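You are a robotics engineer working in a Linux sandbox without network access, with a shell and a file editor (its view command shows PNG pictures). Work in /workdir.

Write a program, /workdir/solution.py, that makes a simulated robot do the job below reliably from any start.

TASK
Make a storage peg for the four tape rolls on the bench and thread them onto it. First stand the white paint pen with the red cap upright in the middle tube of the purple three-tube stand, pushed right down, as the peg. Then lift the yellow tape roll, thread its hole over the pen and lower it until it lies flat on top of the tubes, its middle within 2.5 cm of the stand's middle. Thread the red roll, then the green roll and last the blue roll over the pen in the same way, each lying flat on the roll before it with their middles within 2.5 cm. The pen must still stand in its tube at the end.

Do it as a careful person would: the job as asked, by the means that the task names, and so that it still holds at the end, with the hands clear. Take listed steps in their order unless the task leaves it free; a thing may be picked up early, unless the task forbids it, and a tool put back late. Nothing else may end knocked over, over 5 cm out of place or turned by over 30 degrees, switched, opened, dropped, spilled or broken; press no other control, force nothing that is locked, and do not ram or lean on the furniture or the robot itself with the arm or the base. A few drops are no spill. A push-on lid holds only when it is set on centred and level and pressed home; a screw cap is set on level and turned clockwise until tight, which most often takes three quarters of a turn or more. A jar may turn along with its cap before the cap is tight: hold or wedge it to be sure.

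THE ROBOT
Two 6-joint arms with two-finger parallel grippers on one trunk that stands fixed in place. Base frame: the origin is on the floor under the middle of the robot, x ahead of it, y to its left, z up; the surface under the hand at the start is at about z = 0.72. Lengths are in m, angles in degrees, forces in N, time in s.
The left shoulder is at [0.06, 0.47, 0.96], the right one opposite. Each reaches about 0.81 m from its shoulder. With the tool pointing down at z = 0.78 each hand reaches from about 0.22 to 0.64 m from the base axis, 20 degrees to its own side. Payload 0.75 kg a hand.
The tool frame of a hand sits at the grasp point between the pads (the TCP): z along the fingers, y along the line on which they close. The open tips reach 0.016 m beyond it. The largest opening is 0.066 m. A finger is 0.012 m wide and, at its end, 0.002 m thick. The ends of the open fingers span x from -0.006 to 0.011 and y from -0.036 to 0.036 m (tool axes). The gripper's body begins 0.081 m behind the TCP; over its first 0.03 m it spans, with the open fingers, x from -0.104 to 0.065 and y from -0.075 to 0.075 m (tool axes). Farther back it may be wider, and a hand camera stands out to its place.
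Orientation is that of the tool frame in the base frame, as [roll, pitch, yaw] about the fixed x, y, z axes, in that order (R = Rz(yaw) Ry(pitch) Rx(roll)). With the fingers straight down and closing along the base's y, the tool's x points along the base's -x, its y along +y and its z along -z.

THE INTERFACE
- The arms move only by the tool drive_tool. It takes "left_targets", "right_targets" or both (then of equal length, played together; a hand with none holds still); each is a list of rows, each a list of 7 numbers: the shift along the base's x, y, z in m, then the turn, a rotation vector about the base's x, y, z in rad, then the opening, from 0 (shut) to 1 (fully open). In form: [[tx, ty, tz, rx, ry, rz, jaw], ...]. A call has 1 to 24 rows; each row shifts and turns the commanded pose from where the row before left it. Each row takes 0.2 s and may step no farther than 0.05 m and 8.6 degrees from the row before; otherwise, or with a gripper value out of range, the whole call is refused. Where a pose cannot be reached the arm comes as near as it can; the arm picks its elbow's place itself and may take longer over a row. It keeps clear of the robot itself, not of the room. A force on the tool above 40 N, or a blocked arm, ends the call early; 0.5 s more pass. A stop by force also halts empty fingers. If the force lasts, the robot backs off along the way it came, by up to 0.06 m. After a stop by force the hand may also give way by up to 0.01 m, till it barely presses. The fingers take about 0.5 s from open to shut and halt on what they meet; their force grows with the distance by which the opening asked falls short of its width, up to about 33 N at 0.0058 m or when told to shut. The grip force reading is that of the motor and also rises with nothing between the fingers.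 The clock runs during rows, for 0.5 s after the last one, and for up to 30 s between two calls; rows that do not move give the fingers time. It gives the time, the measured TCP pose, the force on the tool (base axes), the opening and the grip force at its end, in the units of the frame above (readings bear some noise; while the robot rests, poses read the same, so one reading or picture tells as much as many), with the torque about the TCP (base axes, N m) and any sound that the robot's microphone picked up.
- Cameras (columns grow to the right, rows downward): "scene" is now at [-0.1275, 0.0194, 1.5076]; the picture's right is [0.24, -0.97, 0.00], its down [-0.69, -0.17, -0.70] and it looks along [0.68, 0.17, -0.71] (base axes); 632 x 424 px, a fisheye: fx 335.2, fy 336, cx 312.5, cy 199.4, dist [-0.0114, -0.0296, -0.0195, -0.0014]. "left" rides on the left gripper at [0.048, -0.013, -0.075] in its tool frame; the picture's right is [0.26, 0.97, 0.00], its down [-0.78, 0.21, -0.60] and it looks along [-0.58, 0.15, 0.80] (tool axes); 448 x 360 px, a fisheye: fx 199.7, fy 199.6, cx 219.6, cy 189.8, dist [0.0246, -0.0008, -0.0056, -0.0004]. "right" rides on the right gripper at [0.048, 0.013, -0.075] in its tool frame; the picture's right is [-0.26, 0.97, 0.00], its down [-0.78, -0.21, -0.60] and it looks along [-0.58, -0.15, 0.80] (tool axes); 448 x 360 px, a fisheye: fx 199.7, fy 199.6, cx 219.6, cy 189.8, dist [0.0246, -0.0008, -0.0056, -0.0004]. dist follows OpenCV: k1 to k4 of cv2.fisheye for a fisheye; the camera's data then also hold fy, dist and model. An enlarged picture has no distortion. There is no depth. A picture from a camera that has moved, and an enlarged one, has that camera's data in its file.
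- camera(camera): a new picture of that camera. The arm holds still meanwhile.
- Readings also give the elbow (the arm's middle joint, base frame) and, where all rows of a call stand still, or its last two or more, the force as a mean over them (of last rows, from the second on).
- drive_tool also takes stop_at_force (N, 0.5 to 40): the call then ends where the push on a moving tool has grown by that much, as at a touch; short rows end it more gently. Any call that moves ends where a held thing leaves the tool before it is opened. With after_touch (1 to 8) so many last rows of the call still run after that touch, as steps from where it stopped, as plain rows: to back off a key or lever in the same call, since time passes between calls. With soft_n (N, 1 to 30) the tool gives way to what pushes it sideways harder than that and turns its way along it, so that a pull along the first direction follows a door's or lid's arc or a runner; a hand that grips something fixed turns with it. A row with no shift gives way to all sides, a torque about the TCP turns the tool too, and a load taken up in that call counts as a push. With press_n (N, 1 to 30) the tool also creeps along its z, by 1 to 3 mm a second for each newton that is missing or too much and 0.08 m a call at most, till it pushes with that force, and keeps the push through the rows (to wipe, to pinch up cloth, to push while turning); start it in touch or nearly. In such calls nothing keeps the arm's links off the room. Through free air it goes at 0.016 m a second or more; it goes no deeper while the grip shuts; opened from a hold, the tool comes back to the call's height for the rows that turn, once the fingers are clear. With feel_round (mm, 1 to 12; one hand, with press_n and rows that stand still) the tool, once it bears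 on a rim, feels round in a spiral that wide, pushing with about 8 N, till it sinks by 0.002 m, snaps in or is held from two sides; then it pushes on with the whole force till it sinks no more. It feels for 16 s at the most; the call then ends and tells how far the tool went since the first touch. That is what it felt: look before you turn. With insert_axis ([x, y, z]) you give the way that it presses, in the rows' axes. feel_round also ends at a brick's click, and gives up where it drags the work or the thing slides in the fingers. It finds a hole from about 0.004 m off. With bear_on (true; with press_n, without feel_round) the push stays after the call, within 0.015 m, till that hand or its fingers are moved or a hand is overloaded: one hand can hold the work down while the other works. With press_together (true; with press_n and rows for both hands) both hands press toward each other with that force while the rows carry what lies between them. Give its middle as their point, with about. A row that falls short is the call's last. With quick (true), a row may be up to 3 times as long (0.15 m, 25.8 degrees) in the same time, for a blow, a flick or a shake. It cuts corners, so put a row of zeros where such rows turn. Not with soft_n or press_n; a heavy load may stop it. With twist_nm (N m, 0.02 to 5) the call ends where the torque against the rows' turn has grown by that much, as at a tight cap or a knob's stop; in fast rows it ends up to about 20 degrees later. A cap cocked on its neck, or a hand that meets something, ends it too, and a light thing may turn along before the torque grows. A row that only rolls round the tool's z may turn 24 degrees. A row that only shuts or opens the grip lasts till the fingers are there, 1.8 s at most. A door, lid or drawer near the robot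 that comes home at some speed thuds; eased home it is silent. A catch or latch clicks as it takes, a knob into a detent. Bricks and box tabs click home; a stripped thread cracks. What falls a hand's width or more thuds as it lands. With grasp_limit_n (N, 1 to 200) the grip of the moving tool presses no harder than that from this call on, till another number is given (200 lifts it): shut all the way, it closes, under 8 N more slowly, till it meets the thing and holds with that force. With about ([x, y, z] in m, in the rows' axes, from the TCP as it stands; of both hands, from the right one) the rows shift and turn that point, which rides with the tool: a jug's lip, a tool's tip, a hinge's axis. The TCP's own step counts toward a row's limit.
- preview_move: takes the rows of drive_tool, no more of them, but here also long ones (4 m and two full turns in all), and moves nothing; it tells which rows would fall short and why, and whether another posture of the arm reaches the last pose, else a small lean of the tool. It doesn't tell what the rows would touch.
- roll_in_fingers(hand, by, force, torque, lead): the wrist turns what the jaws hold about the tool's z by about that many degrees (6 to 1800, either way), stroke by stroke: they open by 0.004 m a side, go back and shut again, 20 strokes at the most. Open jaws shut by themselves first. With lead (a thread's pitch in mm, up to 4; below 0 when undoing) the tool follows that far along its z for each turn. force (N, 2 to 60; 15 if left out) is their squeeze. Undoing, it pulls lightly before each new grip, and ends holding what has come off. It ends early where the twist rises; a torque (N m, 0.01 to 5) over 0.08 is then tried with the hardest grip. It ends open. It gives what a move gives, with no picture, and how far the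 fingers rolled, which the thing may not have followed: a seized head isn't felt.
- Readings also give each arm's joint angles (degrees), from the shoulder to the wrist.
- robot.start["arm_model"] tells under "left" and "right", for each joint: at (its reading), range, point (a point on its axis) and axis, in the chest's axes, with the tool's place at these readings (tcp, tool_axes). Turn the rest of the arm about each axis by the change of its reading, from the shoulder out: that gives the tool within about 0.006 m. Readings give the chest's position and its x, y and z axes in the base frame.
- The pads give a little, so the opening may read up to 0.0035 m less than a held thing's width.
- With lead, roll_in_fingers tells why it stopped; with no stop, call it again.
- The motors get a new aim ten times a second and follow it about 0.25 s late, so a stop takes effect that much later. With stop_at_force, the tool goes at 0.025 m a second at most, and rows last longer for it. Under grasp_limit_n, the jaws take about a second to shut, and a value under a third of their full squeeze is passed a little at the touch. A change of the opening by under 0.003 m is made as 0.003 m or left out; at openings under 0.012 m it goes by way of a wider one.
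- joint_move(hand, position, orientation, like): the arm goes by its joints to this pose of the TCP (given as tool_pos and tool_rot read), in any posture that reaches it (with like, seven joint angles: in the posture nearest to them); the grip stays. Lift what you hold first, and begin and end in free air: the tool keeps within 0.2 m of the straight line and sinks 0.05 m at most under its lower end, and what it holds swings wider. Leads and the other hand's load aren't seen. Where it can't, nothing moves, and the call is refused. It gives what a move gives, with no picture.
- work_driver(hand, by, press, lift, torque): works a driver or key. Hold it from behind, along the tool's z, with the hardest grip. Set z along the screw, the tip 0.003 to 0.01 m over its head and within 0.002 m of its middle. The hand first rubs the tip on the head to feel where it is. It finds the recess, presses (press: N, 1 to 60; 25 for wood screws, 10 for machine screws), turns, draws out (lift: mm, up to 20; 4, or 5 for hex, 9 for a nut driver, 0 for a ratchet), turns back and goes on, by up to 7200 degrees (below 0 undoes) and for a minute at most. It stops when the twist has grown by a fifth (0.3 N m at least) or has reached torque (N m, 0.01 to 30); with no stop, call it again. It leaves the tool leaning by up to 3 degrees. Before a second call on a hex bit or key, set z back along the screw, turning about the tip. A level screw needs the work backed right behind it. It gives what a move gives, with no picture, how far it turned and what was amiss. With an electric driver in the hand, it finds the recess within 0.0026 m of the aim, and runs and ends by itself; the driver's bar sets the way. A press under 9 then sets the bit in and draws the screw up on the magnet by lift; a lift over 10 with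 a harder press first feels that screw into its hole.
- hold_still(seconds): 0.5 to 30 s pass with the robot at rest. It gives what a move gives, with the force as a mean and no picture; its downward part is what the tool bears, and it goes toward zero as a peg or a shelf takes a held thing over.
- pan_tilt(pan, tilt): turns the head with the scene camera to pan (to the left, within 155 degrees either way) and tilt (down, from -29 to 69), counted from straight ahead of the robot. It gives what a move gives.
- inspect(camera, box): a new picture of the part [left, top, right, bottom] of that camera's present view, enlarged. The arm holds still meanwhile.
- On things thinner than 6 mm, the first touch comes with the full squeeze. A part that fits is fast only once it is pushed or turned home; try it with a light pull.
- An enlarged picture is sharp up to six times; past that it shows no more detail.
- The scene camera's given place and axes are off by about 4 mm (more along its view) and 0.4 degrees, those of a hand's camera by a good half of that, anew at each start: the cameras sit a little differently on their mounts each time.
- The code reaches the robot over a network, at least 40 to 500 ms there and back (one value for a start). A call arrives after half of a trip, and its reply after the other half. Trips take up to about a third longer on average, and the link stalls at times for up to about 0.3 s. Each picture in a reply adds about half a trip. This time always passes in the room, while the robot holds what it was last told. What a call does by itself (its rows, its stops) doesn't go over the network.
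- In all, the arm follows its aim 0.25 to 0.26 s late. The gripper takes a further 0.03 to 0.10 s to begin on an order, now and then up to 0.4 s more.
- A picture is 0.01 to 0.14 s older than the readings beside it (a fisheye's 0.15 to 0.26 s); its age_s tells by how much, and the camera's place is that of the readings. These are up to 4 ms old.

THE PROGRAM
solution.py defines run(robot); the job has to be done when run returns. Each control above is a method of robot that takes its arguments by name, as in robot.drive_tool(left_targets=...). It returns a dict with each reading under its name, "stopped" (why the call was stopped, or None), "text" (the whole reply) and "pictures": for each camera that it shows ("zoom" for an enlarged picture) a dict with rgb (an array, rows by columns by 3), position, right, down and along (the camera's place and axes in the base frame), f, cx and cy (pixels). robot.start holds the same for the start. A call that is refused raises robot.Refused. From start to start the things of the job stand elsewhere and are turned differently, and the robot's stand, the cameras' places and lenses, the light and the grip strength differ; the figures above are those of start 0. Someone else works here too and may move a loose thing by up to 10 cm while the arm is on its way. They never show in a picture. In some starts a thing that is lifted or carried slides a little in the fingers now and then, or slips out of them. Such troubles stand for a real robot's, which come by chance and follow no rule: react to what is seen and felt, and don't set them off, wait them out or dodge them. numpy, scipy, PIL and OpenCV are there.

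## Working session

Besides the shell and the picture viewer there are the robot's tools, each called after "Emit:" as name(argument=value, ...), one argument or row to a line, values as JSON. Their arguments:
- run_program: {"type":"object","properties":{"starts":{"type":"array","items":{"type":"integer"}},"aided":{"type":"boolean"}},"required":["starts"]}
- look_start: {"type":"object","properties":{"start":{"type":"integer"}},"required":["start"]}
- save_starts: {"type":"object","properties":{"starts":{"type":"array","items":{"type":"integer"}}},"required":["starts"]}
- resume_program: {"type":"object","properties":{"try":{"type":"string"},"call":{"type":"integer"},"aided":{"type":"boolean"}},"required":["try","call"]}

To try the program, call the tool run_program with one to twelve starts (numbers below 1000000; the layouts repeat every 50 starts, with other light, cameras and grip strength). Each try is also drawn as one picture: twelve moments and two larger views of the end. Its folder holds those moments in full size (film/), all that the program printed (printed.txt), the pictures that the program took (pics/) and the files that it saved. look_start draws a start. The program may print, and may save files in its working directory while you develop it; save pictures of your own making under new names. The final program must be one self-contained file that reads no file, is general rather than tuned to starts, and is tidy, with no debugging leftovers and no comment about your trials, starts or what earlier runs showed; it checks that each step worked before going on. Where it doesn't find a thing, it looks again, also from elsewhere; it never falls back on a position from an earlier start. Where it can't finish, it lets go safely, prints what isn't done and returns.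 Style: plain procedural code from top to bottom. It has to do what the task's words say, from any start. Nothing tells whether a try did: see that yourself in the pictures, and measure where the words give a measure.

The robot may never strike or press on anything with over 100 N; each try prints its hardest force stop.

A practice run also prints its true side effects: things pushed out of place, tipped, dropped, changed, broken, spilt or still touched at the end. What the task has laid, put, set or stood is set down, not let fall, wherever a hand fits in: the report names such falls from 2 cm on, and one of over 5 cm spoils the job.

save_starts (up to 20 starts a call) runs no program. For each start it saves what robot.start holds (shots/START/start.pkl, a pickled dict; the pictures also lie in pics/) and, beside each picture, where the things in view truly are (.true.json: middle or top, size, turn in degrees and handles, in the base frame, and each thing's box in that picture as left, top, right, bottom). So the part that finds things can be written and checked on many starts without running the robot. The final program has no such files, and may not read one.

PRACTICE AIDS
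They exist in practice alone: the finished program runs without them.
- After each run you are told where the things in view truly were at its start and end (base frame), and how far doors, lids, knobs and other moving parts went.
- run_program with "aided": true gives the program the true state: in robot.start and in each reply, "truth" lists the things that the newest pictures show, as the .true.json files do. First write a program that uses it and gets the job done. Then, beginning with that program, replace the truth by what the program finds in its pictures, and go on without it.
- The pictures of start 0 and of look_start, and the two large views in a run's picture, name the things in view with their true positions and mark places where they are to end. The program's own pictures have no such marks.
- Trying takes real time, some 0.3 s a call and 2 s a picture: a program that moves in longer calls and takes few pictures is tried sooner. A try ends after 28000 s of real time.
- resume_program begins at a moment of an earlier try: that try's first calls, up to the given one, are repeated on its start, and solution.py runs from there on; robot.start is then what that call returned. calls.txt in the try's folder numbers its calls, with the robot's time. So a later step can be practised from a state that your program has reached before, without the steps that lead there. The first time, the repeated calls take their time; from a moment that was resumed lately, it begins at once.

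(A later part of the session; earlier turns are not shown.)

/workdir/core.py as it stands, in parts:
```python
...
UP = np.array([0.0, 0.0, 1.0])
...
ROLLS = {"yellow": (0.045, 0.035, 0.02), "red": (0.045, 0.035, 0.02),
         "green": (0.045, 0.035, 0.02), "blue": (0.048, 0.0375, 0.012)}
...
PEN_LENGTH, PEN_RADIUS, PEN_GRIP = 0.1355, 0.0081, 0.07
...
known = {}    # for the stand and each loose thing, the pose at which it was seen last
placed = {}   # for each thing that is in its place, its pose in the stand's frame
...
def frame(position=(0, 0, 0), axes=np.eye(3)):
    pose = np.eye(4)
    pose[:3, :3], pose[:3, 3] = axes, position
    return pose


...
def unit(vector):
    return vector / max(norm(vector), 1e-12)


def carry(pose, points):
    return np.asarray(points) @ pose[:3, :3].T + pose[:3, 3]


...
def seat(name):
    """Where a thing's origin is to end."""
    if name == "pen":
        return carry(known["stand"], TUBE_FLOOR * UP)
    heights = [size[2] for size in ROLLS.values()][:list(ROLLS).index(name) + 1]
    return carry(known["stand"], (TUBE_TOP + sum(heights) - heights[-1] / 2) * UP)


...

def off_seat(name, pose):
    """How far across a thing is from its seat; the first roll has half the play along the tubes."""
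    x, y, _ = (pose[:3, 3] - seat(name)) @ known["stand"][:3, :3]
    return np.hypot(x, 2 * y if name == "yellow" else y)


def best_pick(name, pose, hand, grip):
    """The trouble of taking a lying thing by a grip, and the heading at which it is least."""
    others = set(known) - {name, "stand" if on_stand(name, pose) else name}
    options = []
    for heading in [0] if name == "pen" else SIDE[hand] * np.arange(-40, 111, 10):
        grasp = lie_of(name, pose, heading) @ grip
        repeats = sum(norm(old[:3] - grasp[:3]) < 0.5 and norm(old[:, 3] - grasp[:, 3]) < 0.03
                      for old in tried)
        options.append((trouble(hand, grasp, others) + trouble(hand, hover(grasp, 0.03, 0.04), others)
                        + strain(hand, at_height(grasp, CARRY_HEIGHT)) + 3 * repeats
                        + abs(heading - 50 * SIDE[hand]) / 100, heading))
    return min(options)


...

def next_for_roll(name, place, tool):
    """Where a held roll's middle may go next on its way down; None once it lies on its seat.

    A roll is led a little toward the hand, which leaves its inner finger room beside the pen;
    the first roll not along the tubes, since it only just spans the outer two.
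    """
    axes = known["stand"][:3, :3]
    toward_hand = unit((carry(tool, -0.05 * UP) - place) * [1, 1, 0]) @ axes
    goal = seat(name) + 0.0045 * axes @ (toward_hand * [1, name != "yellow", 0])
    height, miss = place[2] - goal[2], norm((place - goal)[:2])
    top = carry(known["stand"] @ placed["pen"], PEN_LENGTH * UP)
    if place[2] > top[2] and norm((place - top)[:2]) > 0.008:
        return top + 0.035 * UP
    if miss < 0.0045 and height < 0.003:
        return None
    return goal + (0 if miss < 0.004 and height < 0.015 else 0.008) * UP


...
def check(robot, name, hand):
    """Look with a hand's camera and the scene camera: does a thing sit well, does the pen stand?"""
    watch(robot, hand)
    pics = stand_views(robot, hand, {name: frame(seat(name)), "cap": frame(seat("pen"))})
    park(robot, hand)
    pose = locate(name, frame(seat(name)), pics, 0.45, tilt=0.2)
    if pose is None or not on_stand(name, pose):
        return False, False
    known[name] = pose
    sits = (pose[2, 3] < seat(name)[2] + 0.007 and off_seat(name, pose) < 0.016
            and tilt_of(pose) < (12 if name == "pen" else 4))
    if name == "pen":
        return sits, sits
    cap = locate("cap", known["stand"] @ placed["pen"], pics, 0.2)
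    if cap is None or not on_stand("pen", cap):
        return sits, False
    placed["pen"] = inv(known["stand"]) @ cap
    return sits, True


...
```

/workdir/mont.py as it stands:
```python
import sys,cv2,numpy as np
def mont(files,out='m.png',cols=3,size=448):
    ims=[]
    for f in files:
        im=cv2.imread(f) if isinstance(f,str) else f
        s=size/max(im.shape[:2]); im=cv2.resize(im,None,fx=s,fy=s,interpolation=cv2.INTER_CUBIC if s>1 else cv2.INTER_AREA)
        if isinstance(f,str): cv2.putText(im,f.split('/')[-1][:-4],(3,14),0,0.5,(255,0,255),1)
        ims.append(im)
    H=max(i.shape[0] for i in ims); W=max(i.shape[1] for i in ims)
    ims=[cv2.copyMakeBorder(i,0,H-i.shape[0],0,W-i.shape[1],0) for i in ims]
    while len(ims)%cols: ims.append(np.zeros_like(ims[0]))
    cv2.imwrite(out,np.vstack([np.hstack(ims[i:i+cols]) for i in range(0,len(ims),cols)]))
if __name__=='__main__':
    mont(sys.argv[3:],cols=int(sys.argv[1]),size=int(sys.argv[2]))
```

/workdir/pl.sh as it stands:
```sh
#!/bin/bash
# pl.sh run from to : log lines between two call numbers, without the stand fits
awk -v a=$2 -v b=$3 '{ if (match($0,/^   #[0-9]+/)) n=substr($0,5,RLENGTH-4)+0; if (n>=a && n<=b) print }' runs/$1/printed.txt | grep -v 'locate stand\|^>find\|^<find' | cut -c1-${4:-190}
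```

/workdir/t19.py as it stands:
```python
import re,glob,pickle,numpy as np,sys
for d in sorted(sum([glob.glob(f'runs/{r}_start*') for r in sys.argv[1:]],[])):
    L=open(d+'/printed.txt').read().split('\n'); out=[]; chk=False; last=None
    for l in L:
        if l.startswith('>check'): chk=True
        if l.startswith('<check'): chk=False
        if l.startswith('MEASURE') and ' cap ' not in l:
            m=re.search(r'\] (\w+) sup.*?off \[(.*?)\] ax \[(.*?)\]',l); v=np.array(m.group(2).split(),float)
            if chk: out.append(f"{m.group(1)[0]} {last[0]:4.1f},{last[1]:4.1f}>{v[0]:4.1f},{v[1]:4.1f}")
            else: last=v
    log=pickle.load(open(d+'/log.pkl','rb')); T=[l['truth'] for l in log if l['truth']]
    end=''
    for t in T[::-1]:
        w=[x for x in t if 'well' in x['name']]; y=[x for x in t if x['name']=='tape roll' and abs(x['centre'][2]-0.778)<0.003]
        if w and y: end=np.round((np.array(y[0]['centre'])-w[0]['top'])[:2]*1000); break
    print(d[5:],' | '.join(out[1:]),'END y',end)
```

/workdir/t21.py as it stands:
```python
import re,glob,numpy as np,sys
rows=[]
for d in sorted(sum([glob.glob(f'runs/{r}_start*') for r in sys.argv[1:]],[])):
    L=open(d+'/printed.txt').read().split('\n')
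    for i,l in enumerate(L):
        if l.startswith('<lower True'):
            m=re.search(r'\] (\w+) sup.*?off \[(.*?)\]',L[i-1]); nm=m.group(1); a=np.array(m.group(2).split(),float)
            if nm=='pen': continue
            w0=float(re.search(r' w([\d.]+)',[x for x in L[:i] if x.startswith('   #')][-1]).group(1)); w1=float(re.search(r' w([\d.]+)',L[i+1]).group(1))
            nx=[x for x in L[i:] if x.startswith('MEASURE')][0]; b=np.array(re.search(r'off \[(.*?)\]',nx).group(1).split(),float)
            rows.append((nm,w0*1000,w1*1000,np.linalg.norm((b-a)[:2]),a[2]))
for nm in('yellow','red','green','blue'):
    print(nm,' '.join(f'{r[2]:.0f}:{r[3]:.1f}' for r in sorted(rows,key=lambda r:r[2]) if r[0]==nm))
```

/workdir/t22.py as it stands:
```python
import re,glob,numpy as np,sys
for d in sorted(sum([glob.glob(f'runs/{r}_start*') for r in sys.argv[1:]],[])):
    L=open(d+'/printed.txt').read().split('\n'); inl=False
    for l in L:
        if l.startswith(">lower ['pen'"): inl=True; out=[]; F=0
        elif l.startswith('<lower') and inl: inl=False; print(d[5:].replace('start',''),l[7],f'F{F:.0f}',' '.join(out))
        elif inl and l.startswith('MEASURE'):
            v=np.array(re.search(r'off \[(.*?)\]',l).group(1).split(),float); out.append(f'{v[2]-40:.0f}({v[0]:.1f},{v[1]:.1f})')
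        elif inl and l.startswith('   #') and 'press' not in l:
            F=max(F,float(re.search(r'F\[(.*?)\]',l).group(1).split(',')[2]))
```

```bash
cd /workdir; cat t20.py; python3 t20.py 022 024 025 027; python3 t22.py 027
```

```text
import glob,pickle,numpy as np,sys
for d in sorted(sum([glob.glob(f'runs/{r}_start*') for r in sys.argv[1:]],[])):
    try: log=pickle.load(open(d+'/log.pkl','rb'))
    except Exception: continue
    out=[]; last=None
    for l in log:
        p=[x for x in (l['truth'] or []) if x['name']=='paint pen' and abs(x['centre'][1])<0.4]
        if p and 'pen' in l.get('placed',{}):
            s=(len(l['placed']),p[0]['tilt'])
            if s!=last and (s[1]>0 or (last and last[1]>0)): out.append(f"{s[0]}:{s[1]}@{l['pics'][0]['id']}")
            last=s
    print(d[5:],' '.join(out))
022_start1 
022_start20 
022_start23 
022_start29 
022_start3 
022_start33 
022_start38 
022_start39 
024_start52 
024_start55 
024_start57 2:1@239 2:10@244 3:10@248 4:10@331
024_start62 
025_start54 
025_start57 
025_start58 
025_start64 1:3@131 1:2@135 1:10@140 2:10@144 3:10@189 4:10@237
025_start65 
025_start67 
025_start68 
025_start69 
027_start64 1:1@147 1:0@152
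027_start70 1:10@88 2:10@92 3:10@132 4:10@180
027_start71 
027_start72 
027_start73 
027_start75 1:1@88 1:10@96 2:10@100 3:10@136 4:10@174
027_start76 
027_start77 
027_64 T F6 41(17.8,14.3) 16(0.3,1.6) 13(1.4,-0.5) 6(-2.1,-0.9) 2(1.3,-1.8) 22(-3.2,-0.4) 22(1.9,-1.1) 13(2.2,0.3) 8(-1.5,0.1) -14(1.3,-0.8) -41(2.9,-0.9)
027_70 T F6 36(-12.8,5.0) 21(-0.3,-1.0) 13(1.7,-0.6) 7(0.4,0.2) -12(-0.5,-0.4) -41(1.5,1.5)
027_71 T F6 33(-7.9,4.0) 22(-0.2,0.4) 12(0.7,0.7) 5(-0.4,0.3) -13(0.6,-0.4) -41(1.8,-1.9)
027_72 T F6 35(2.2,5.2) 15(-0.3,1.2) 8(-0.9,-0.6) 1(-0.9,-0.6) -11(1.3,-0.6) -41(1.7,-1.7)
027_73 T F6 22(-8.3,7.1) 21(-0.9,0.4) 13(-1.1,1.7) 5(-0.5,-0.5) -13(-0.2,-1.5) -41(-0.1,-2.6)
027_75 T F6 38(-1.1,-1.9) 14(0.9,-1.6) 6(-0.2,0.8) -10(0.4,1.0) -41(2.6,2.2)
027_76 T F6 26(6.3,7.4) 22(0.4,-0.4) 14(-1.1,-0.6) 6(-1.1,-0.3) -11(0.6,-0.6) -41(0.1,-1.0)
027_77 T F6 35(-3.9,-2.8) 13(-0.6,2.1) 5(0.2,0.7) -10(1.0,-2.2) -41(-0.6,-1.8)
```

```bash
cd /workdir; ./pl.sh 027_start70 38 93 200; echo; ./pl.sh 027_start75 70 101 200
```

```text
   #39 t42.6 r n5 p[0.4954, -0.1034, 0.8052] q[28, 42, 0, 96, 93, 38, 48] F[-12.7, -6.6, 6.7] w0.0145 press
   #40 t44.1 r n5 p[0.4959, -0.1031, 0.7922] q[28, 44, 0, 96, 96, 38, 46] F[-12.5, -7.3, 8.4] w0.0145 press
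   #41 t45.7 r n5 p[0.4971, -0.1019, 0.792] q[28, 45, 0, 95, 96, 39, 45] F[-13.2, -7.0, 12.0] w0.0145 press
   #42 t46.5 r n1 p[0.497, -0.1022, 0.7922] q[28, 44, 0, 95, 96, 38, 46] F[12.1, 5.4, -5.6] w0.0145
MEASURE [43, 44] pen sup 0.70 off [ 1.5  1.5 -0.8] ax [-0.1 -0.5] dguess [-0.1  0.2 -0.2] TRUE [ 2.  1. 61.] tilt 0 ERR [-0.7 -0.  -0.3]
<lower True
   #45 t48.2 r n2 p[0.495, -0.1033, 0.7906] q[28, 44, 0, 96, 96, 38, 45] F[9.2, 3.7, -3.4] w0.0336
   #46 t50.2 r n7 p[0.4925, -0.1151, 0.8344] q[26, 37, 0, 98, 88, 39, 54] F[13.5, 8.2, -10.5] w0.0336
<bring True
   #47 t55.6 r n24 p[0.3857, -0.4032, 0.978] q[2, -8, 0, 118, 19, 64, -2] F[14.3, 1.8, 0.2] w0.0336
   #48 t57.2 r n5 p[0.3331, -0.4779, 0.9938] q[-4, -19, 0, 123, 4, 70, -21] F[14.0, 0.8, 2.0] w0.0336
>check ['pen', 'left'] call 48
   #51 t60.8 l n13 p[0.3292, 0.4774, 0.9921] q[-4, -22, 0, 126, 4, 66, -21] F[12.3, -0.3, 2.3] w0.0661
MEASURE [49, 50] pen sup 0.75 off [ 1.2  0.9 -1.1] ax [ 0.2 -0.2] dguess [ 1.2  0.9 -1.1] TRUE [ 2.  1. 61.] tilt 0 ERR [-0.6 -0.3 -0.6]
<check [np.True_, np.True_]
<put_in_place None
>put_in_place ['yellow'] call 51
 [55] locate yellow sup 0.99 [393.6 212.7 728.3] ax[ 0.2 -0.3 57.3] d[-1.4 -4.4 -1.7  0.3  0.2 -1.5]
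GRIP yellow left z [0.71, 0.0, -0.71] x [-0.71, 0.0, -0.71] heading 30 cost 2.7
>pick_up ['yellow', 'left', np.int64(30)] call 55
   #56 t65.9 l n18 p[0.3494, 0.2367, 0.9186] q[61, 11, 0, 117, -51, 67, 119] F[-6.2, 11.5, 1.3] w0.0661
   #57 t67.7 l n6 p[0.3497, 0.2308, 0.8202] q[62, 25, 0, 120, -59, 56, 135] F[1.0, -2.1, 4.6] w0.0661
 [58] locate yellow sup 1.00 [396.4 234.7 720.5] ax[ 2.   1.9 57.2] d[ 2.8 21.9 -7.8 -2.3  1.9 -2. ]
   #59 t69.2 l n4 p[0.3683, 0.2613, 0.7676] q[55, 31, 0, 124, -69, 46, 145] F[1.9, -3.9, 4.6] w0.0661
 [60] locate yellow sup 0.93 [405.4 236.7 726.3] ax[ 1.1  1.8 57.3] d[ 9.   2.   5.8  0.1 -0.9  1.5]
   #61 t70.1 l n1 p[0.3778, 0.2658, 0.7696] q[54, 31, 0, 123, -70, 46, 144] F[-4.2, 4.1, -2.3] w0.0661
 [62] locate yellow sup 0.95 [407.5 234.7 729.4] ax[ 0.7  1.9 57.3] d[ 2.1 -2.   3.1 -0.1 -0.4 -0.7]
   #63 t71.5 l n2 p[0.379, 0.2652, 0.7703] q[54, 31, 0, 123, -71, 46, 145] F[0.2, 0.0, -4.0] w0.0339
   #64 t72.6 l n3 p[0.3886, 0.2679, 0.7526] q[52, 35, 0, 122, -74, 45, 147] F[-7.4, 6.8, 7.4] w0.0339
   #65 t74.2 l n5 p[0.3886, 0.2676, 0.7433] q[52, 36, 0, 121, -75, 44, 149] F[-7.7, 6.2, 8.3] w0.0339 press
   #66 t75.8 l n5 p[0.3891, 0.2675, 0.7364] q[52, 38, 0, 121, -76, 44, 151] F[-13.5, 10.8, 17.7] w0.0348 press
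   #67 t77.3 l n5 p[0.389, 0.2675, 0.7364] q[52, 38, 0, 121, -76, 44, 150] F[-10.7, 7.9, 14.0] w0.0348 press
   #68 t78.1 l n1 p[0.3884, 0.2689, 0.7369] q[52, 38, 0, 121, -76, 44, 151] F[4.7, -6.2, -5.0] w0.0339
   #69 t79.3 l n2 p[0.3879, 0.2697, 0.7368] q[52, 38, 0, 121, -76, 44, 150] F[4.1, -5.7, 0.0] w0.0064
<pick_up True
>bring ['yellow', 'left'] call 69
   #70 t84.7 l n24 p[0.4588, 0.1018, 0.9225] q[52, 27, 0, 85, -35, 52, 72] F[-10.9, 13.3, -0.9] w0.0064
   #71 t87.0 l n9 p[0.516, -0.0585, 0.9109] q[52, 51, 0, 48, -17, 41, 27] F[-17.4, 21.7, -1.1] w0.0064
>lower ['yellow', 'left'] call 71
   #72 t90.0 r n12 p[0.4622, -0.2008, 0.9495] q[21, 12, 0, 108, 55, 42, -86] F[-13.7, -6.9, 0.6] w0.0655
MEASURE [73, 74] yellow sup 0.62 off [-20.5  -5.9 127.6] ax [-3.4 -3.8] dguess [-23.1  -4.4   3. ] tilt 5 ERR [-0.5 -0.9  1.6]
   #75 t91.8 l n4 p[0.5385, -0.052, 0.8973] q[49, 54, 0, 45, -8, 40, 21] F[-19.5, 21.9, 0.2] w0.0064
MEASURE [76, 77] yellow sup 0.72 off [  0.6   1.4 114.6] ax [-0.  -0.1] dguess [ 0.5 -0.1 -4.7] tilt 1 ERR [-1.4 -0.6  0.6]
   #78 t96.0 l n16 p[0.5374, -0.0505, 0.791] q[49, 62, 0, 49, -11, 27, 24] F[-16.3, 18.7, 5.3] w0.0064
   #79 t96.7 l n1 p[0.5391, -0.0531, 0.7899] q[49, 63, 0, 47, -12, 28, 26] F[-17.6, 23.3, 4.1] w0.0064
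MEASURE [80, 81] yellow sup 0.68 off [-0.8 -0.6  6.6] ax [ 0.1 -0. ] dguess [-2.1 -0.6 -0.9] tilt 1 ERR [0.2 0.4 0.6]
   #82 t98.1 l n1 p[0.5411, -0.054, 0.7845] q[49, 64, 0, 46, -12, 28, 25] F[-17.7, 20.4, 6.2] w0.0064
MEASURE [83, 84] yellow sup 0.67 off [ 0.9 -1.5  1.1] ax [-0.1  0.1] dguess [-0.4 -0.4  0.7] tilt 1 ERR [-0.1 -0.5  1.1]
<lower True
   #85 t99.7 l n2 p[0.5427, -0.0545, 0.7852] q[49, 64, 0, 46, -12, 27, 25] F[-6.0, 8.2, 3.2] w0.0174
   #86 t101.8 l n8 p[0.5373, -0.047, 0.8399] q[49, 56, 0, 51, -11, 31, 24] F[17.9, -20.0, -6.2] w0.0174
<bring True
   #87 t106.4 l n20 p[0.3308, 0.4755, 1.0] q[-5, -22, 0, 125, 5, 67, -22] F[10.6, -0.3, 2.5] w0.0174
>check ['yellow', 'right'] call 87
   #90 t109.6 r n11 p[0.3292, -0.481, 0.9815] q[-5, -21, 0, 127, 4, 65, -22] F[13.8, -0.2, 1.9] w0.0655
MEASURE [88, 89] yellow sup 0.89 off [ 1.3 -1.6  0. ] ax [ 0.4 -0.3] dguess [ 1.3 -1.6  0. ] tilt 0 ERR [0.3 0.4 0. ]
MEASURE [88, 89] cap sup 1.00 off [2.8 2.6 0.7] ax [-5.5 -8.3] dguess [1.6 1.7 1.9] TRUE [-3. -6. 62.] tilt 10 ERR [-5.2 -8.  52. ]
<check [np.True_, True]
<put_in_place None
>put_in_place ['red'] call 90
 [94] locate red sup 1.00 [ 363.5 -177.   726.1] ax[ 0.4 -0.4 57.3] d[ 0.5 -1.8 -3.9  0.3  0.4 -1.3]
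GRIP red right z [0.71, 0.0, -0.71] x [-0.71, 0.0, -0.71] heading -20 cost 2.7
>pick_up ['red', 'right', np.int64(-20)] call 94

   #70 t91.6 l n5 p[0.3857, 0.1568, 0.7374] q[61, 42, 0, 109, -75, 43, 134] F[-6.2, 7.4, 7.2] w0.034 press
   #71 t93.2 l n5 p[0.3862, 0.1559, 0.7364] q[61, 42, 0, 109, -75, 43, 135] F[-10.1, 11.8, 13.0] w0.033 press
   #72 t94.9 l n5 p[0.3862, 0.1559, 0.7364] q[61, 42, 0, 109, -75, 43, 134] F[-9.8, 9.1, 12.4] w0.033 press
   #73 t95.7 l n1 p[0.3859, 0.1563, 0.7367] q[61, 42, 0, 109, -75, 43, 134] F[6.6, -10.9, -7.1] w0.0342
   #74 t96.9 l n2 p[0.3848, 0.1579, 0.7366] q[61, 42, 0, 109, -75, 43, 134] F[1.9, -4.1, -0.2] w0.0076
<pick_up True
>bring ['yellow', 'left'] call 74
   #75 t102.4 l n24 p[0.3936, 0.1062, 0.9314] q[56, 21, 0, 90, -27, 57, 57] F[-9.3, 11.6, -1.4] w0.0076
   #76 t107.4 l n22 p[0.4803, -0.0503, 0.9212] q[45, 46, 0, 56, 32, 44, -46] F[-16.8, 16.2, 0.8] w0.0076
>lower ['yellow', 'left'] call 76
   #77 t110.4 r n12 p[0.411, -0.1714, 0.9528] q[29, 6, 0, 116, 56, 34, -82] F[-12.6, -7.7, 0.9] w0.0659
MEASURE [78, 79] yellow sup 0.76 off [ -7.1  -6.2 135.9] ax [ 4.1 -0.1] dguess [-9.5 -3.6  0.8] tilt 3 ERR [-0.1 -0.2  0.9]
   #80 t112.3 l n3 p[0.4876, -0.0417, 0.9026] q[44, 45, 0, 61, 34, 38, -52] F[20.3, -19.5, -4.7] w0.0073
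   #81 t113.2 l n1 p[0.492, -0.0412, 0.9103] q[44, 45, 0, 61, 33, 38, -51] F[9.5, -9.6, -6.9] w0.0073
   #82 t114.0 l n1 p[0.49, -0.0409, 0.9087] q[44, 44, 0, 61, 34, 38, -52] F[20.5, -19.0, -3.4] w0.0073
MEASURE [83, 84] yellow sup 0.70 off [  2.2   2.7 120.2] ax [-0.3  0.3] dguess [-0.1 -0.6  0.7] tilt 1 ERR [ 1.2 -0.3  0.2]
   #85 t118.7 l n17 p[0.4885, -0.0408, 0.8059] q[44, 53, 0, 65, 48, 28, -68] F[-5.6, 6.3, 6.7] w0.0073
   #86 t119.7 l n2 p[0.4888, -0.0415, 0.7931] q[44, 55, 0, 64, 46, 28, -67] F[-15.2, 14.0, 4.3] w0.0073
   #87 t120.6 l n1 p[0.4915, -0.044, 0.7952] q[44, 56, 0, 63, 45, 29, -65] F[-16.0, 14.7, 5.2] w0.0073
MEASURE [88, 89] yellow sup 0.76 off [ 1.3 -1.1  6.6] ax [-0.1  0.2] dguess [-3.2 -0.8  0.6] tilt 1 ERR [-0.7 -0.1 -0.4]
   #90 t122.1 l n1 p[0.492, -0.045, 0.7889] q[44, 57, 0, 62, 45, 29, -66] F[-16.1, 12.8, 6.1] w0.0073
MEASURE [91, 92] yellow sup 0.75 off [ 1.7 -2.2 -0. ] ax [0.  0.2] dguess [ 0.2 -0.3 -0.7] tilt 1 ERR [-0.3 -0.2 -0. ]
<lower True
   #93 t124.9 l n2 p[0.4919, -0.0463, 0.7895] q[44, 57, 0, 62, 46, 29, -66] F[2.8, -2.8, 0.0] w0.0174
   #94 t127.1 l n8 p[0.4891, -0.0355, 0.8384] q[44, 50, 0, 65, 41, 32, -61] F[15.7, -15.4, -8.3] w0.0174
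<bring True
   #95 t131.5 l n19 p[0.3327, 0.4715, 1.0011] q[-2, -22, 0, 124, 3, 67, -19] F[11.4, -0.3, 1.8] w0.0174
>check ['yellow', 'right'] call 95
   #98 t135.2 r n12 p[0.3282, -0.4793, 0.9806] q[-5, -21, 0, 127, 4, 65, -22] F[13.8, -0.2, 0.1] w0.0659
MEASURE [96, 97] yellow sup 0.90 off [ 1.7 -2.9 -0.1] ax [0.7 0.2] dguess [ 1.7 -2.9 -0.1] tilt 0 ERR [-0.3 -0.9 -0.1]
MEASURE [96, 97] cap sup 1.00 off [3.9 1.2 0.6] ax [-9.4 -3.6] dguess [ 2.5 -0.8  1.5] TRUE [-6. -2. 62.] tilt 10 ERR [-8.8 -4.  51.9]
<check [np.True_, True]
<put_in_place None
>put_in_place ['red'] call 98
 [102] locate red sup 1.00 [ 345.7 -203.3  728.1] ax[ 0.4  0.1 57.3] d[-0.  -0.9 -1.9 -0.1  0.4 -2.4]
GRIP red right z [0.71, 0.0, -0.71] x [-0.71, 0.0, -0.71] heading 80 cost 3.2
>pick_up ['red', 'right', np.int64(80)] call 102
```

```bash
cd /workdir; cat view.py | head -40; python3 view.py 027_start75:88,89,91,92 027_start70:83,84
```

```text
import sys,pickle,glob
from core import *
from mont import mont
def load(run):
    L=pickle.load(open(f'runs/{run}/log.pkl','rb'))
    for l in L:
        for p in l['pics']:
            if p['rgb'].ndim<3: p['rgb']=np.float32(cv2.imdecode(p['rgb'],1))
    return L
def draw(pic,items,label=''):
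    im=np.uint8(pic['rgb'][...,::-1]).copy()
    for name,pose,col in items:
        for c,h,o in outlines(name,pose,pic):
            cv2.polylines(im,[np.int32(np.clip(project(pic,carry(pose,o)),-3000,3000)*16)],True,col,1,cv2.LINE_AA,4)
    cv2.putText(im,label,(3,14),0,0.5,(255,0,255),2)
    return im
if __name__=='__main__':
    ims=[]
    for a in sys.argv[1:]:
        run,ids=a.split(':'); ids=ids.split(',')
        for l in load(run):
            if any(str(p['id']) in ids or f"{p['id']}{l['name']}" in ids for p in l['pics']):
                placed.clear(); placed.update(l.get('placed',{}))
                for p in l['pics']: ims.append(draw(p,[(l['name'],l['guess'],(0,255,255)),(l['name'],l['pose'],(0,255,0))],f"{run[4:]} {p['id']} {l['name']} {l['sup']:.2f}"))
    mont(ims,'m.png',min(4,len(ims)),400)
```

View /workdir/m.png

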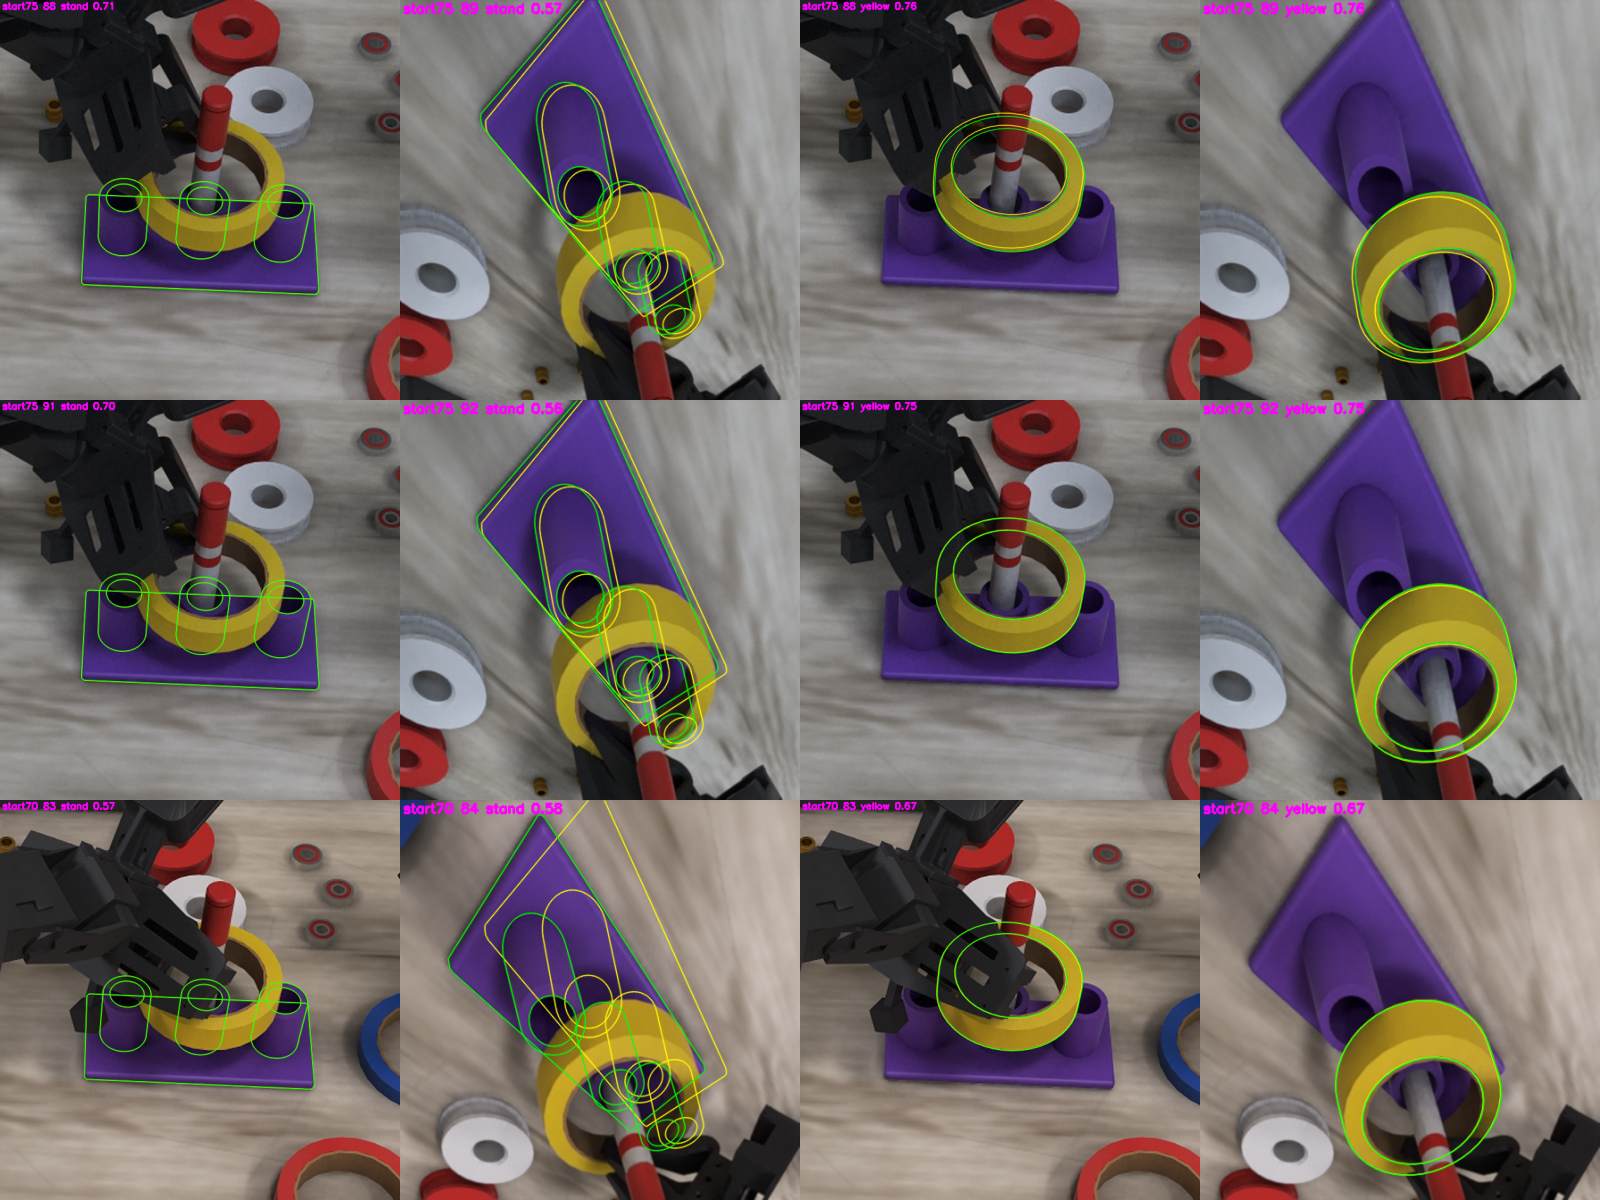

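```bash
cd /workdir; python3 t19.py 022 025 027; python3 t21.py 022 025 027 2>&1 | tail -30
```

```text
022_start1 y  3.0, 3.6> 2.9, 3.9 | r  4.0, 1.2> 4.0, 1.5 | g  4.6,-4.2> 5.0,-4.1 | b -1.1, 1.3>-0.8, 1.4 END y [3. 4.]
022_start20 y  1.3, 1.3> 1.1, 2.4 | r  5.9,-3.3> 5.6,-3.2 | g -0.2,-1.9>-0.1,-2.0 | b  6.5,-1.6> 4.8,-2.1 END y [3. 3.]
022_start23 y  2.2, 2.7> 2.1, 3.4 | r  3.2,-2.2> 2.8,-1.7 | g  5.1,-0.1> 4.8, 0.4 | b  5.4,-1.9> 5.2,-2.0 END y [2. 3.]
022_start29 y  2.9, 0.2> 1.8, 0.0 | r  1.7, 1.6> 0.7, 1.2 | g  3.6, 2.3> 2.9, 2.6 | b  2.3,-0.8>-2.2,-1.8 END y [2. 2.]
022_start3 y  6.1,-1.3> 6.0,-1.5 | r  6.3, 3.0> 6.1, 3.2 | g  3.3, 4.8> 3.5, 5.2 | b  0.3, 3.5> 0.1, 3.0 END y [ 6. -2.]
022_start33 y  4.2, 1.9> 4.4, 2.1 | r  3.7, 1.3> 3.5, 1.4 | g  3.4,-2.1> 3.2,-1.7 | b -1.4,-1.1>-1.0,-0.4 END y [4. 2.]
022_start38 y  5.4, 0.6> 5.6, 0.4 | r  4.1,-0.9> 3.1,-1.0 | g  4.2, 0.7> 4.3, 0.8 | b  5.2,-3.5> 4.0,-3.7 END y [5. 0.]
022_start39 y  4.8, 3.9> 4.4, 4.1 | r  6.4, 2.3> 6.2, 2.8 | g  5.1, 1.2> 5.0, 1.7 | b  2.6, 1.8> 2.8, 2.3 END y [5. 5.]
025_start54 y  3.7,-1.0> 3.6,-1.0 | r  3.8,-3.3> 3.6,-3.7 | g  3.9, 4.3> 4.4, 3.8 | b  4.3,-1.4> 1.1,-1.7 END y [ 4. -1.]
025_start57 y  4.7,-0.7> 4.3, 0.0 | r  2.1,-4.2> 2.7,-4.0 | g  3.0, 3.5> 3.1, 3.4 | b  1.2,-4.3> 1.2,-4.2 END y [5. 0.]
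025_start58 y  6.6,-2.1> 6.6,-2.0 | r  2.2, 3.8> 2.9, 3.3 | g  2.3, 3.9> 2.7, 3.8 | b  1.9,-2.5> 3.4,-2.7 END y [ 6. -2.]
025_start64 y -5.7, 1.5>-6.2, 1.6 | r  1.6,-4.2>-0.3,-3.9 | g  2.4, 5.8> 0.3, 7.8 | b  1.5,-4.6> 0.6,-4.4 END y [-7.  2.]
025_start65 y  5.3,-4.3> 5.3,-4.2 | r  3.0,-3.5> 1.9,-4.2 | g  4.0, 3.8> 3.3, 2.7 | b  5.5,-2.4> 2.1,-2.1 END y [ 5. -4.]
025_start67 p  1.8, 1.3>49.0, 1.9 | p  1.9, 1.1> 1.2, 0.9 | y  4.5, 1.1> 4.1, 0.6 | r  2.9,-6.8> 3.0,-6.3 | g  1.8, 5.3> 1.1, 4.4 | b  2.1,-4.2>-0.1,-3.6 END y [4. 1.]
025_start68 y  3.8, 0.5> 3.5, 0.6 | r  2.6, 3.8> 2.8, 3.6 | g  2.2, 3.4> 1.8, 3.6 | b  0.4,-3.8> 0.1,-4.0 END y [3. 0.]
025_start69 y  5.2, 0.3> 5.0, 0.1 | r  2.2, 4.1> 0.9, 3.8 | g  4.0, 3.8> 4.5, 3.5 | b  0.6,-2.8> 0.5,-2.4 END y [5. 0.]
027_start64 y -0.5,-0.1>-2.0,-1.0 | r  4.5,-3.7> 4.1,-4.1 | g  0.6, 6.0>-1.6, 5.2 | b  1.6,-2.1> 1.4,-2.8 END y [-3. -1.]
027_start70 y  0.9,-1.5> 1.3,-1.6 | r  2.4,-1.8> 1.9,-1.9 | g  0.8, 2.9> 0.9, 3.1 | b  1.8,-5.7> 0.8,-6.8 END y [ 1. -2.]
027_start71 y  1.1, 0.4> 1.0, 0.8 | r  2.7, 2.9> 2.2, 2.3 | g  3.5, 3.1> 3.5, 2.9 | b  3.7,-2.6> 3.2,-2.1 END y [1. 1.]
027_start72 y  1.7,-1.7>-54.5,87.2 | y  3.7, 1.8> 2.6, 0.4 | r  2.2, 3.5> 2.0, 3.7 | g  1.3, 5.1> 0.4, 5.6 | b -1.4,-3.1>-5.1,-2.4 END y [3. 0.]
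027_start73 y  3.5, 0.2> 3.7,-0.7 | r  4.3, 3.3> 4.4, 2.6 | g  3.3, 3.7> 3.3, 3.7 | b  2.9, 4.1> 3.1, 3.8 END y [ 4. -1.]
027_start75 y  1.7,-2.2> 1.7,-2.9 | r  3.9,-3.0> 4.1,-2.6 | g  2.0, 3.9> 1.9, 3.2 | b  2.9,-2.7> 2.4,-2.6 END y [ 2. -2.]
027_start76 y  2.0,-1.1> 1.5,-1.7 | r  2.5,-3.5> 2.7,-3.2 | g  1.3, 4.4> 1.5, 3.8 | b  3.2,-3.2>-0.5,-3.3 END y [ 1. -2.]
027_start77 y  3.8, 0.1> 3.8, 0.5 | r  3.1, 3.5> 0.6, 3.2 | g  1.8, 4.3> 1.7, 4.3 | b  3.4,-2.6> 3.1,-2.3 END y [3. 0.]
yellow 16:0.4 17:0.8 17:0.3 17:0.8 17:1.8 17:0.3 17:0.3 17:1.7 17:0.6 17:0.9 17:0.1 17:0.5 17:0.1 17:0.4 17:0.7 18:0.7 18:0.4 18:0.2 18:0.1 18:0.3 19:1.1 20:0.4 20:1.1 22:0.3
red 17:1.3 17:1.3 17:0.5 17:0.3 17:0.9 17:0.3 17:0.6 17:0.8 17:0.4 17:0.4 17:0.5 17:2.5 17:0.3 17:0.7 17:0.5 17:0.4 18:1.0 18:0.6 18:1.9 19:0.6 19:0.2 20:0.3 21:0.3 22:1.1
green 16:0.8 16:0.4 17:0.1 17:0.0 17:0.7 17:0.4 17:0.7 17:1.3 17:1.1 17:0.6 17:0.2 17:0.4 17:0.6 17:0.1 18:0.5 18:1.0 18:0.2 18:2.9 18:2.3 18:0.6 18:0.4 20:0.4 21:0.1 23:0.1
blue 17:1.8 17:0.1 17:0.9 17:0.4 17:0.7 17:0.7 17:3.7 17:1.2 17:0.3 17:3.2 17:1.5 17:1.5 17:0.4 17:0.4 17:0.2 17:2.3 17:3.8 17:0.8 17:0.4 17:0.5 17:3.4 18:0.5 21:4.6 22:0.5
```

```bash
cd /workdir; python3 - <<'EOF'
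s=open('core.py').read()
old=s[s.index('def off_seat'):s.index('def best_pick')]
new='''def off_seat(name, pose):
    """How far across a thing is from what bears it; the first roll has less play along the tubes."""
    under = [frame()] + [placed[roll] for roll in ROLLS if roll in placed]
    x, y = (inv(known["stand"]) @ pose - under[-1])[:2, 3]
    return np.hypot(x, 2.5 * y if name == "yellow" else y)


'''
s=s.replace(old,new)
s=s.replace("off_seat(name, pose) < 0.016","off_seat(name, pose) < 0.021")
old=s[s.index('def next_for_roll'):s.index('    if place[2] > top[2] and')]
new='''def next_for_roll(name, place, tool):
    """Where a held roll's middle may go next on its way down; None once it lies on its seat.

    A roll is led a little toward the hand, which leaves its inner finger room beside the pen;
    the first roll hardly along the tubes, since it only just spans the outer two.
    """
    axes, pen = known["stand"][:3, :3], known["stand"] @ placed["pen"]
    toward_hand = unit((carry(tool, -0.02 * UP) - place) * [1, 1, 0])
    wish = (carry(pen, 0.08 * UP) + 0.008 * toward_hand - seat(name)) @ axes
    play = np.array([0.006, 0.002 if name == "yellow" else 0.005, 0])
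    goal, top = seat(name) + axes @ np.clip(wish, -play, play), carry(pen, PEN_LENGTH * UP)
    height, miss = place[2] - goal[2], norm((place - goal)[:2])
'''
s=s.replace(old,new)
open('core.py','w').write(s)
EOF
sed -n '/^def next_for_roll/,/^def bring/p' core.py; cat core.py dbg.py > solution.py; ./pl.sh 027_start64 98 118 200;  ./pl.sh 027_start72 74 100 200
```

```text
def next_for_roll(name, place, tool):
    """Where a held roll's middle may go next on its way down; None once it lies on its seat.

    A roll is led a little toward the hand, which leaves its inner finger room beside the pen;
    the first roll hardly along the tubes, since it only just spans the outer two.
    """
    axes, pen = known["stand"][:3, :3], known["stand"] @ placed["pen"]
    toward_hand = unit((carry(tool, -0.02 * UP) - place) * [1, 1, 0])
    wish = (carry(pen, 0.08 * UP) + 0.008 * toward_hand - seat(name)) @ axes
    play = np.array([0.006, 0.002 if name == "yellow" else 0.005, 0])
    goal, top = seat(name) + axes @ np.clip(wish, -play, play), carry(pen, PEN_LENGTH * UP)
    height, miss = place[2] - goal[2], norm((place - goal)[:2])
    if place[2] > top[2] and norm((place - top)[:2]) > 0.008:
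        return top + 0.035 * UP
    if miss < 0.0045 and height < 0.003:
        return None
    return goal + (0 if miss < 0.004 and height < 0.015 else 0.008) * UP


def lower(robot, name, hand, grip):
    """Steer a held thing down onto its seat, measuring it before each move; push the pen home."""
    pushed = False
    for _ in range(20):
        watch(robot, OTHER[hand])
        tool = tool_pose(hand)
        guess = tool @ inv(grip)
        pose = locate(name, guess, stand_views(robot, OTHER[hand], {name: guess}), 0.3, tilt=0.2)
        if pose is None or not holding(hand):
            return False
        grip, height = inv(pose) @ tool, pose[2, 3] - seat(name)[2]
        place = next_for_pen(pose[:3, 3]) if name == "pen" else next_for_roll(name, pose[:3, 3], tool)
        if place is None and (name != "pen" or pushed and height < 0.005):
            return True
        pushed = place is None
        if pushed:
            went = touch_down(robot, hand, tool[2, 3] - height - 0.004, 5)
        else:
            goals = {yaw: frame(place, yawed(yaw) @ upright(pose)) @ grip for yaw in range(-40, 41, 10)}
            goal = goals[min(goals, key=lambda yaw: trouble(hand, goals[yaw], ()) + abs(yaw) / 4)]
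            if trouble(hand, goal, ()) >= 100:
                return False
            if name == "pen" and place[2] < seat(name)[2] + TUBE_TOP + 0.01:
                went = move(robot, hand, goal, 0.004)
            else:
                went = settle(robot, hand, goal, 0.007, 0.0015 if place[2] > seat(name)[2] else 0.004)
        if not went:
            return False
    return False


def bring(robot, name, hand, grip, axes):
   #99 t118.9 r n11 p[0.3285, -0.4773, 0.9878] q[-4, -22, 0, 126, 4, 66, -21] F[10.9, -0.5, 1.3] w0.0659
MEASURE [97, 98] pen sup 0.77 off [ 2.  -0.2 -1. ] ax [-0.1 -0.4] dguess [ 2.  -0.2 -1. ] TRUE [ 2.  0. 61.] tilt 0 ERR [-0.2 -0.6 -0.5]
<check [np.True_, np.True_]
<put_in_place None
>put_in_place ['yellow'] call 99
 [103] locate yellow sup 0.97 [333.9 234.  721.9] ax[-0.  -0.3 57.3] d[ 3.  -2.9 -8.1  0.3 -0.  -2.3]
GRIP yellow left z [0.71, 0.0, -0.71] x [-0.71, 0.0, -0.71] heading -80 cost 3.5
>pick_up ['yellow', 'left', np.int64(-80)] call 103
   #104 t123.2 l n13 p[0.3656, 0.2701, 0.9234] q[12, 0, 0, 131, 62, 49, -111] F[0.7, 2.2, 6.3] w0.0655
   #105 t125.0 l n6 p[0.3667, 0.265, 0.814] q[13, 19, 0, 134, 84, 40, -141] F[2.2, 1.7, 6.6] w0.0655
 [106] locate yellow sup 0.95 [298.3 238.7 713.4] ax[-0.4 -4.5 57.1] d[-35.6   4.7  -8.5   4.2  -0.2  -5. ]
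<pick_up False
   #107 t129.6 l n18 p[0.3289, 0.4808, 0.9749] q[-5, -20, 0, 127, 4, 64, -22] F[13.7, 0.2, 0.5] w0.0655
>plan_shift ['yellow', np.float64(0.26), np.float64(25.28145432177893)] call 109
<plan_shift ['left', '[  6.3 -37.5  10.8] ax[ 19.6   0.  -53.8]', np.int64(10), '[320. 120. 730.] ax[ 0.   0.  57.3]']
>shift_over ['yellow', 'left', np.int64(10)] call 109
GRIP yellow left z [0.34, 0.0, -0.94] x [-0.94, 0.0, -0.34] heading 10 cost 2.0
>pick_up ['yellow', 'left', np.int64(10)] call 109
   #110 t135.9 l n14 p[0.3017, 0.1982, 0.9232] q[61, 5, 0, 114, -26, 61, 83] F[-6.3, 10.3, 0.3] w0.0655
   #111 t137.7 l n6 p[0.2951, 0.1975, 0.8092] q[61, 18, 0, 122, -34, 42, 96] F[1.2, -0.5, 7.0] w0.0655
 [112] locate yellow sup 0.96 [334.2 203.8 737.6] ax[-4.3 -0.4 57.1] d[ 35.8 -34.9  24.2  -3.8  -3.6  -7.8]
<pick_up False
<shift_over None
   #113 t142.5 l n20 p[0.3297, 0.4767, 0.9752] q[-4, -19, 0, 127, 4, 65, -21] F[12.6, -0.3, 0.1] w0.0655
 [117] locate yellow sup 0.98 [333.9 234.  721.9] ax[-0.  -0.3 57.3] d[ 3.  -2.9 -8.1  0.3 -0.  -1.4]
GRIP yellow left z [0.64, 0.0, -0.77] x [-0.77, 0.0, -0.64] heading -100 cost 4.0
>pick_up ['yellow', 'left', np.int64(-100)] call 117
   #118 t146.5 l n12 p[0.3748, 0.255, 0.9229] q[14, 9, 0, 117, 48, 62, -111] F[-10.4, 3.8, 1.8] w0.0655
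   #74 t113.0 l n5 p[0.464, 0.2128, 0.7374] q[20, 41, 0, 112, 98, 32, -140] F[-10.8, 3.9, 7.7] w0.0337 press
   #75 t114.9 l n5 p[0.4648, 0.213, 0.7348] q[20, 41, 0, 112, 98, 32, -141] F[-13.3, 6.2, 13.0] w0.0344 press
   #76 t116.8 l n5 p[0.4651, 0.2128, 0.7349] q[20, 41, 0, 112, 98, 32, -141] F[-12.4, 7.0, 12.4] w0.0344 press
   #77 t117.8 l n1 p[0.465, 0.2127, 0.7349] q[20, 41, 0, 112, 99, 32, -141] F[11.7, -4.0, -5.7] w0.0337
   #78 t119.3 l n2 p[0.4629, 0.2115, 0.735] q[20, 41, 0, 112, 98, 32, -141] F[5.9, -3.0, 0.2] w0.0108
<pick_up True
>bring ['yellow', 'left'] call 78
   #79 t122.1 l n24 p[0.4635, 0.2146, 0.8099] q[20, 29, 0, 114, 79, 32, -118] F[-2.3, 0.1, -0.5] w0.0 STOP stopped in row 8 (left hand): the held thing left the tool; the commanded pose is now the mea
   TEXT ['stopped in row 8 (left hand): the held thing left the tool; the commanded pose is now the measured one']
<bring False
   #80 t126.4 l n17 p[0.335, 0.4785, 0.9853] q[-4, -20, 0, 126, 3, 65, -20] F[12.2, 0.1, 1.9] w0.0
>check ['yellow', 'right'] call 80
   #81 t129.4 r n11 p[0.4833, -0.0877, 0.9459] q[34, 24, 0, 90, 45, 37, -66] F[-12.9, -8.8, 0.5] w0.0661
   #84 t133.7 r n11 p[0.3318, -0.4733, 0.9862] q[-3, -21, 0, 126, 3, 65, -20] F[12.1, 0.2, 1.5] w0.0661
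MEASURE [82, 83] yellow sup 0.04 REJECTED off [-54.5  87.2 -45. ] ax [0.3 2.1] dguess [-54.5  87.2 -45. ] tilt 0 ERR [  9.5 -78.8   3. ]
<check [False, False]
 [88] locate yellow sup 1.00 [450.6 193.8 731.5] ax[-0.2 -0.6 57.3] d[-3.7 -3.6  1.5  0.6 -0.2  1.1]
GRIP yellow left z [0.71, 0.0, -0.71] x [-0.71, 0.0, -0.71] heading 20 cost 2.7
>pick_up ['yellow', 'left', np.int64(20)] call 88
   #89 t140.5 l n16 p[0.411, 0.2199, 0.9207] q[54, 14, 0, 112, -57, 57, 108] F[-9.0, 12.1, 0.5] w0.0659
   #90 t142.5 l n5 p[0.4118, 0.218, 0.8202] q[54, 27, 0, 116, -69, 47, 128] F[0.2, -3.1, 4.9] w0.0659
 [91] locate yellow sup 1.00 [446.4 181.1 730.7] ax[-0.1  0.2 57.3] d[ -4.2 -12.7  -0.8  -0.8   0.   -3.9]
   #92 t144.7 l n3 p[0.423, 0.2158, 0.7764] q[53, 35, 0, 113, -74, 45, 134] F[-8.4, 9.9, 7.2] w0.0659
 [93] locate yellow sup 1.00 [445.8 181.4 730.4] ax[-0.1  0.5 57.3] d[-0.6  0.3 -0.3 -0.3  0.  -3. ]
   #94 t146.7 l n2 p[0.4237, 0.2149, 0.7761] q[53, 35, 0, 113, -74, 45, 134] F[-8.7, 8.6, 6.2] w0.0338
   #95 t148.4 l n4 p[0.4315, 0.2182, 0.7547] q[51, 39, 0, 111, -77, 43, 137] F[-9.1, 9.2, 7.6] w0.0338
   #96 t150.3 l n5 p[0.4324, 0.2182, 0.7423] q[51, 41, 0, 111, -78, 43, 139] F[-8.9, 8.9, 7.5] w0.0338 press
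   #97 t152.2 l n5 p[0.4325, 0.218, 0.7367] q[51, 42, 0, 110, -79, 43, 140] F[-13.1, 11.7, 16.5] w0.0326 press
   #98 t154.1 l n5 p[0.4326, 0.2179, 0.7368] q[51, 42, 0, 110, -79, 43, 140] F[-10.1, 7.1, 11.5] w0.0326 press
   #99 t155.1 l n1 p[0.4324, 0.2184, 0.737] q[51, 42, 0, 110, -79, 43, 140] F[6.6, -9.8, -7.5] w0.0338
   #100 t156.6 l n2 p[0.4322, 0.2186, 0.7373] q[51, 42, 0, 111, -79, 43, 140] F[7.7, -10.5, -1.2] w0.0079
<pick_up True
>bring ['yellow', 'left'] call 100
```

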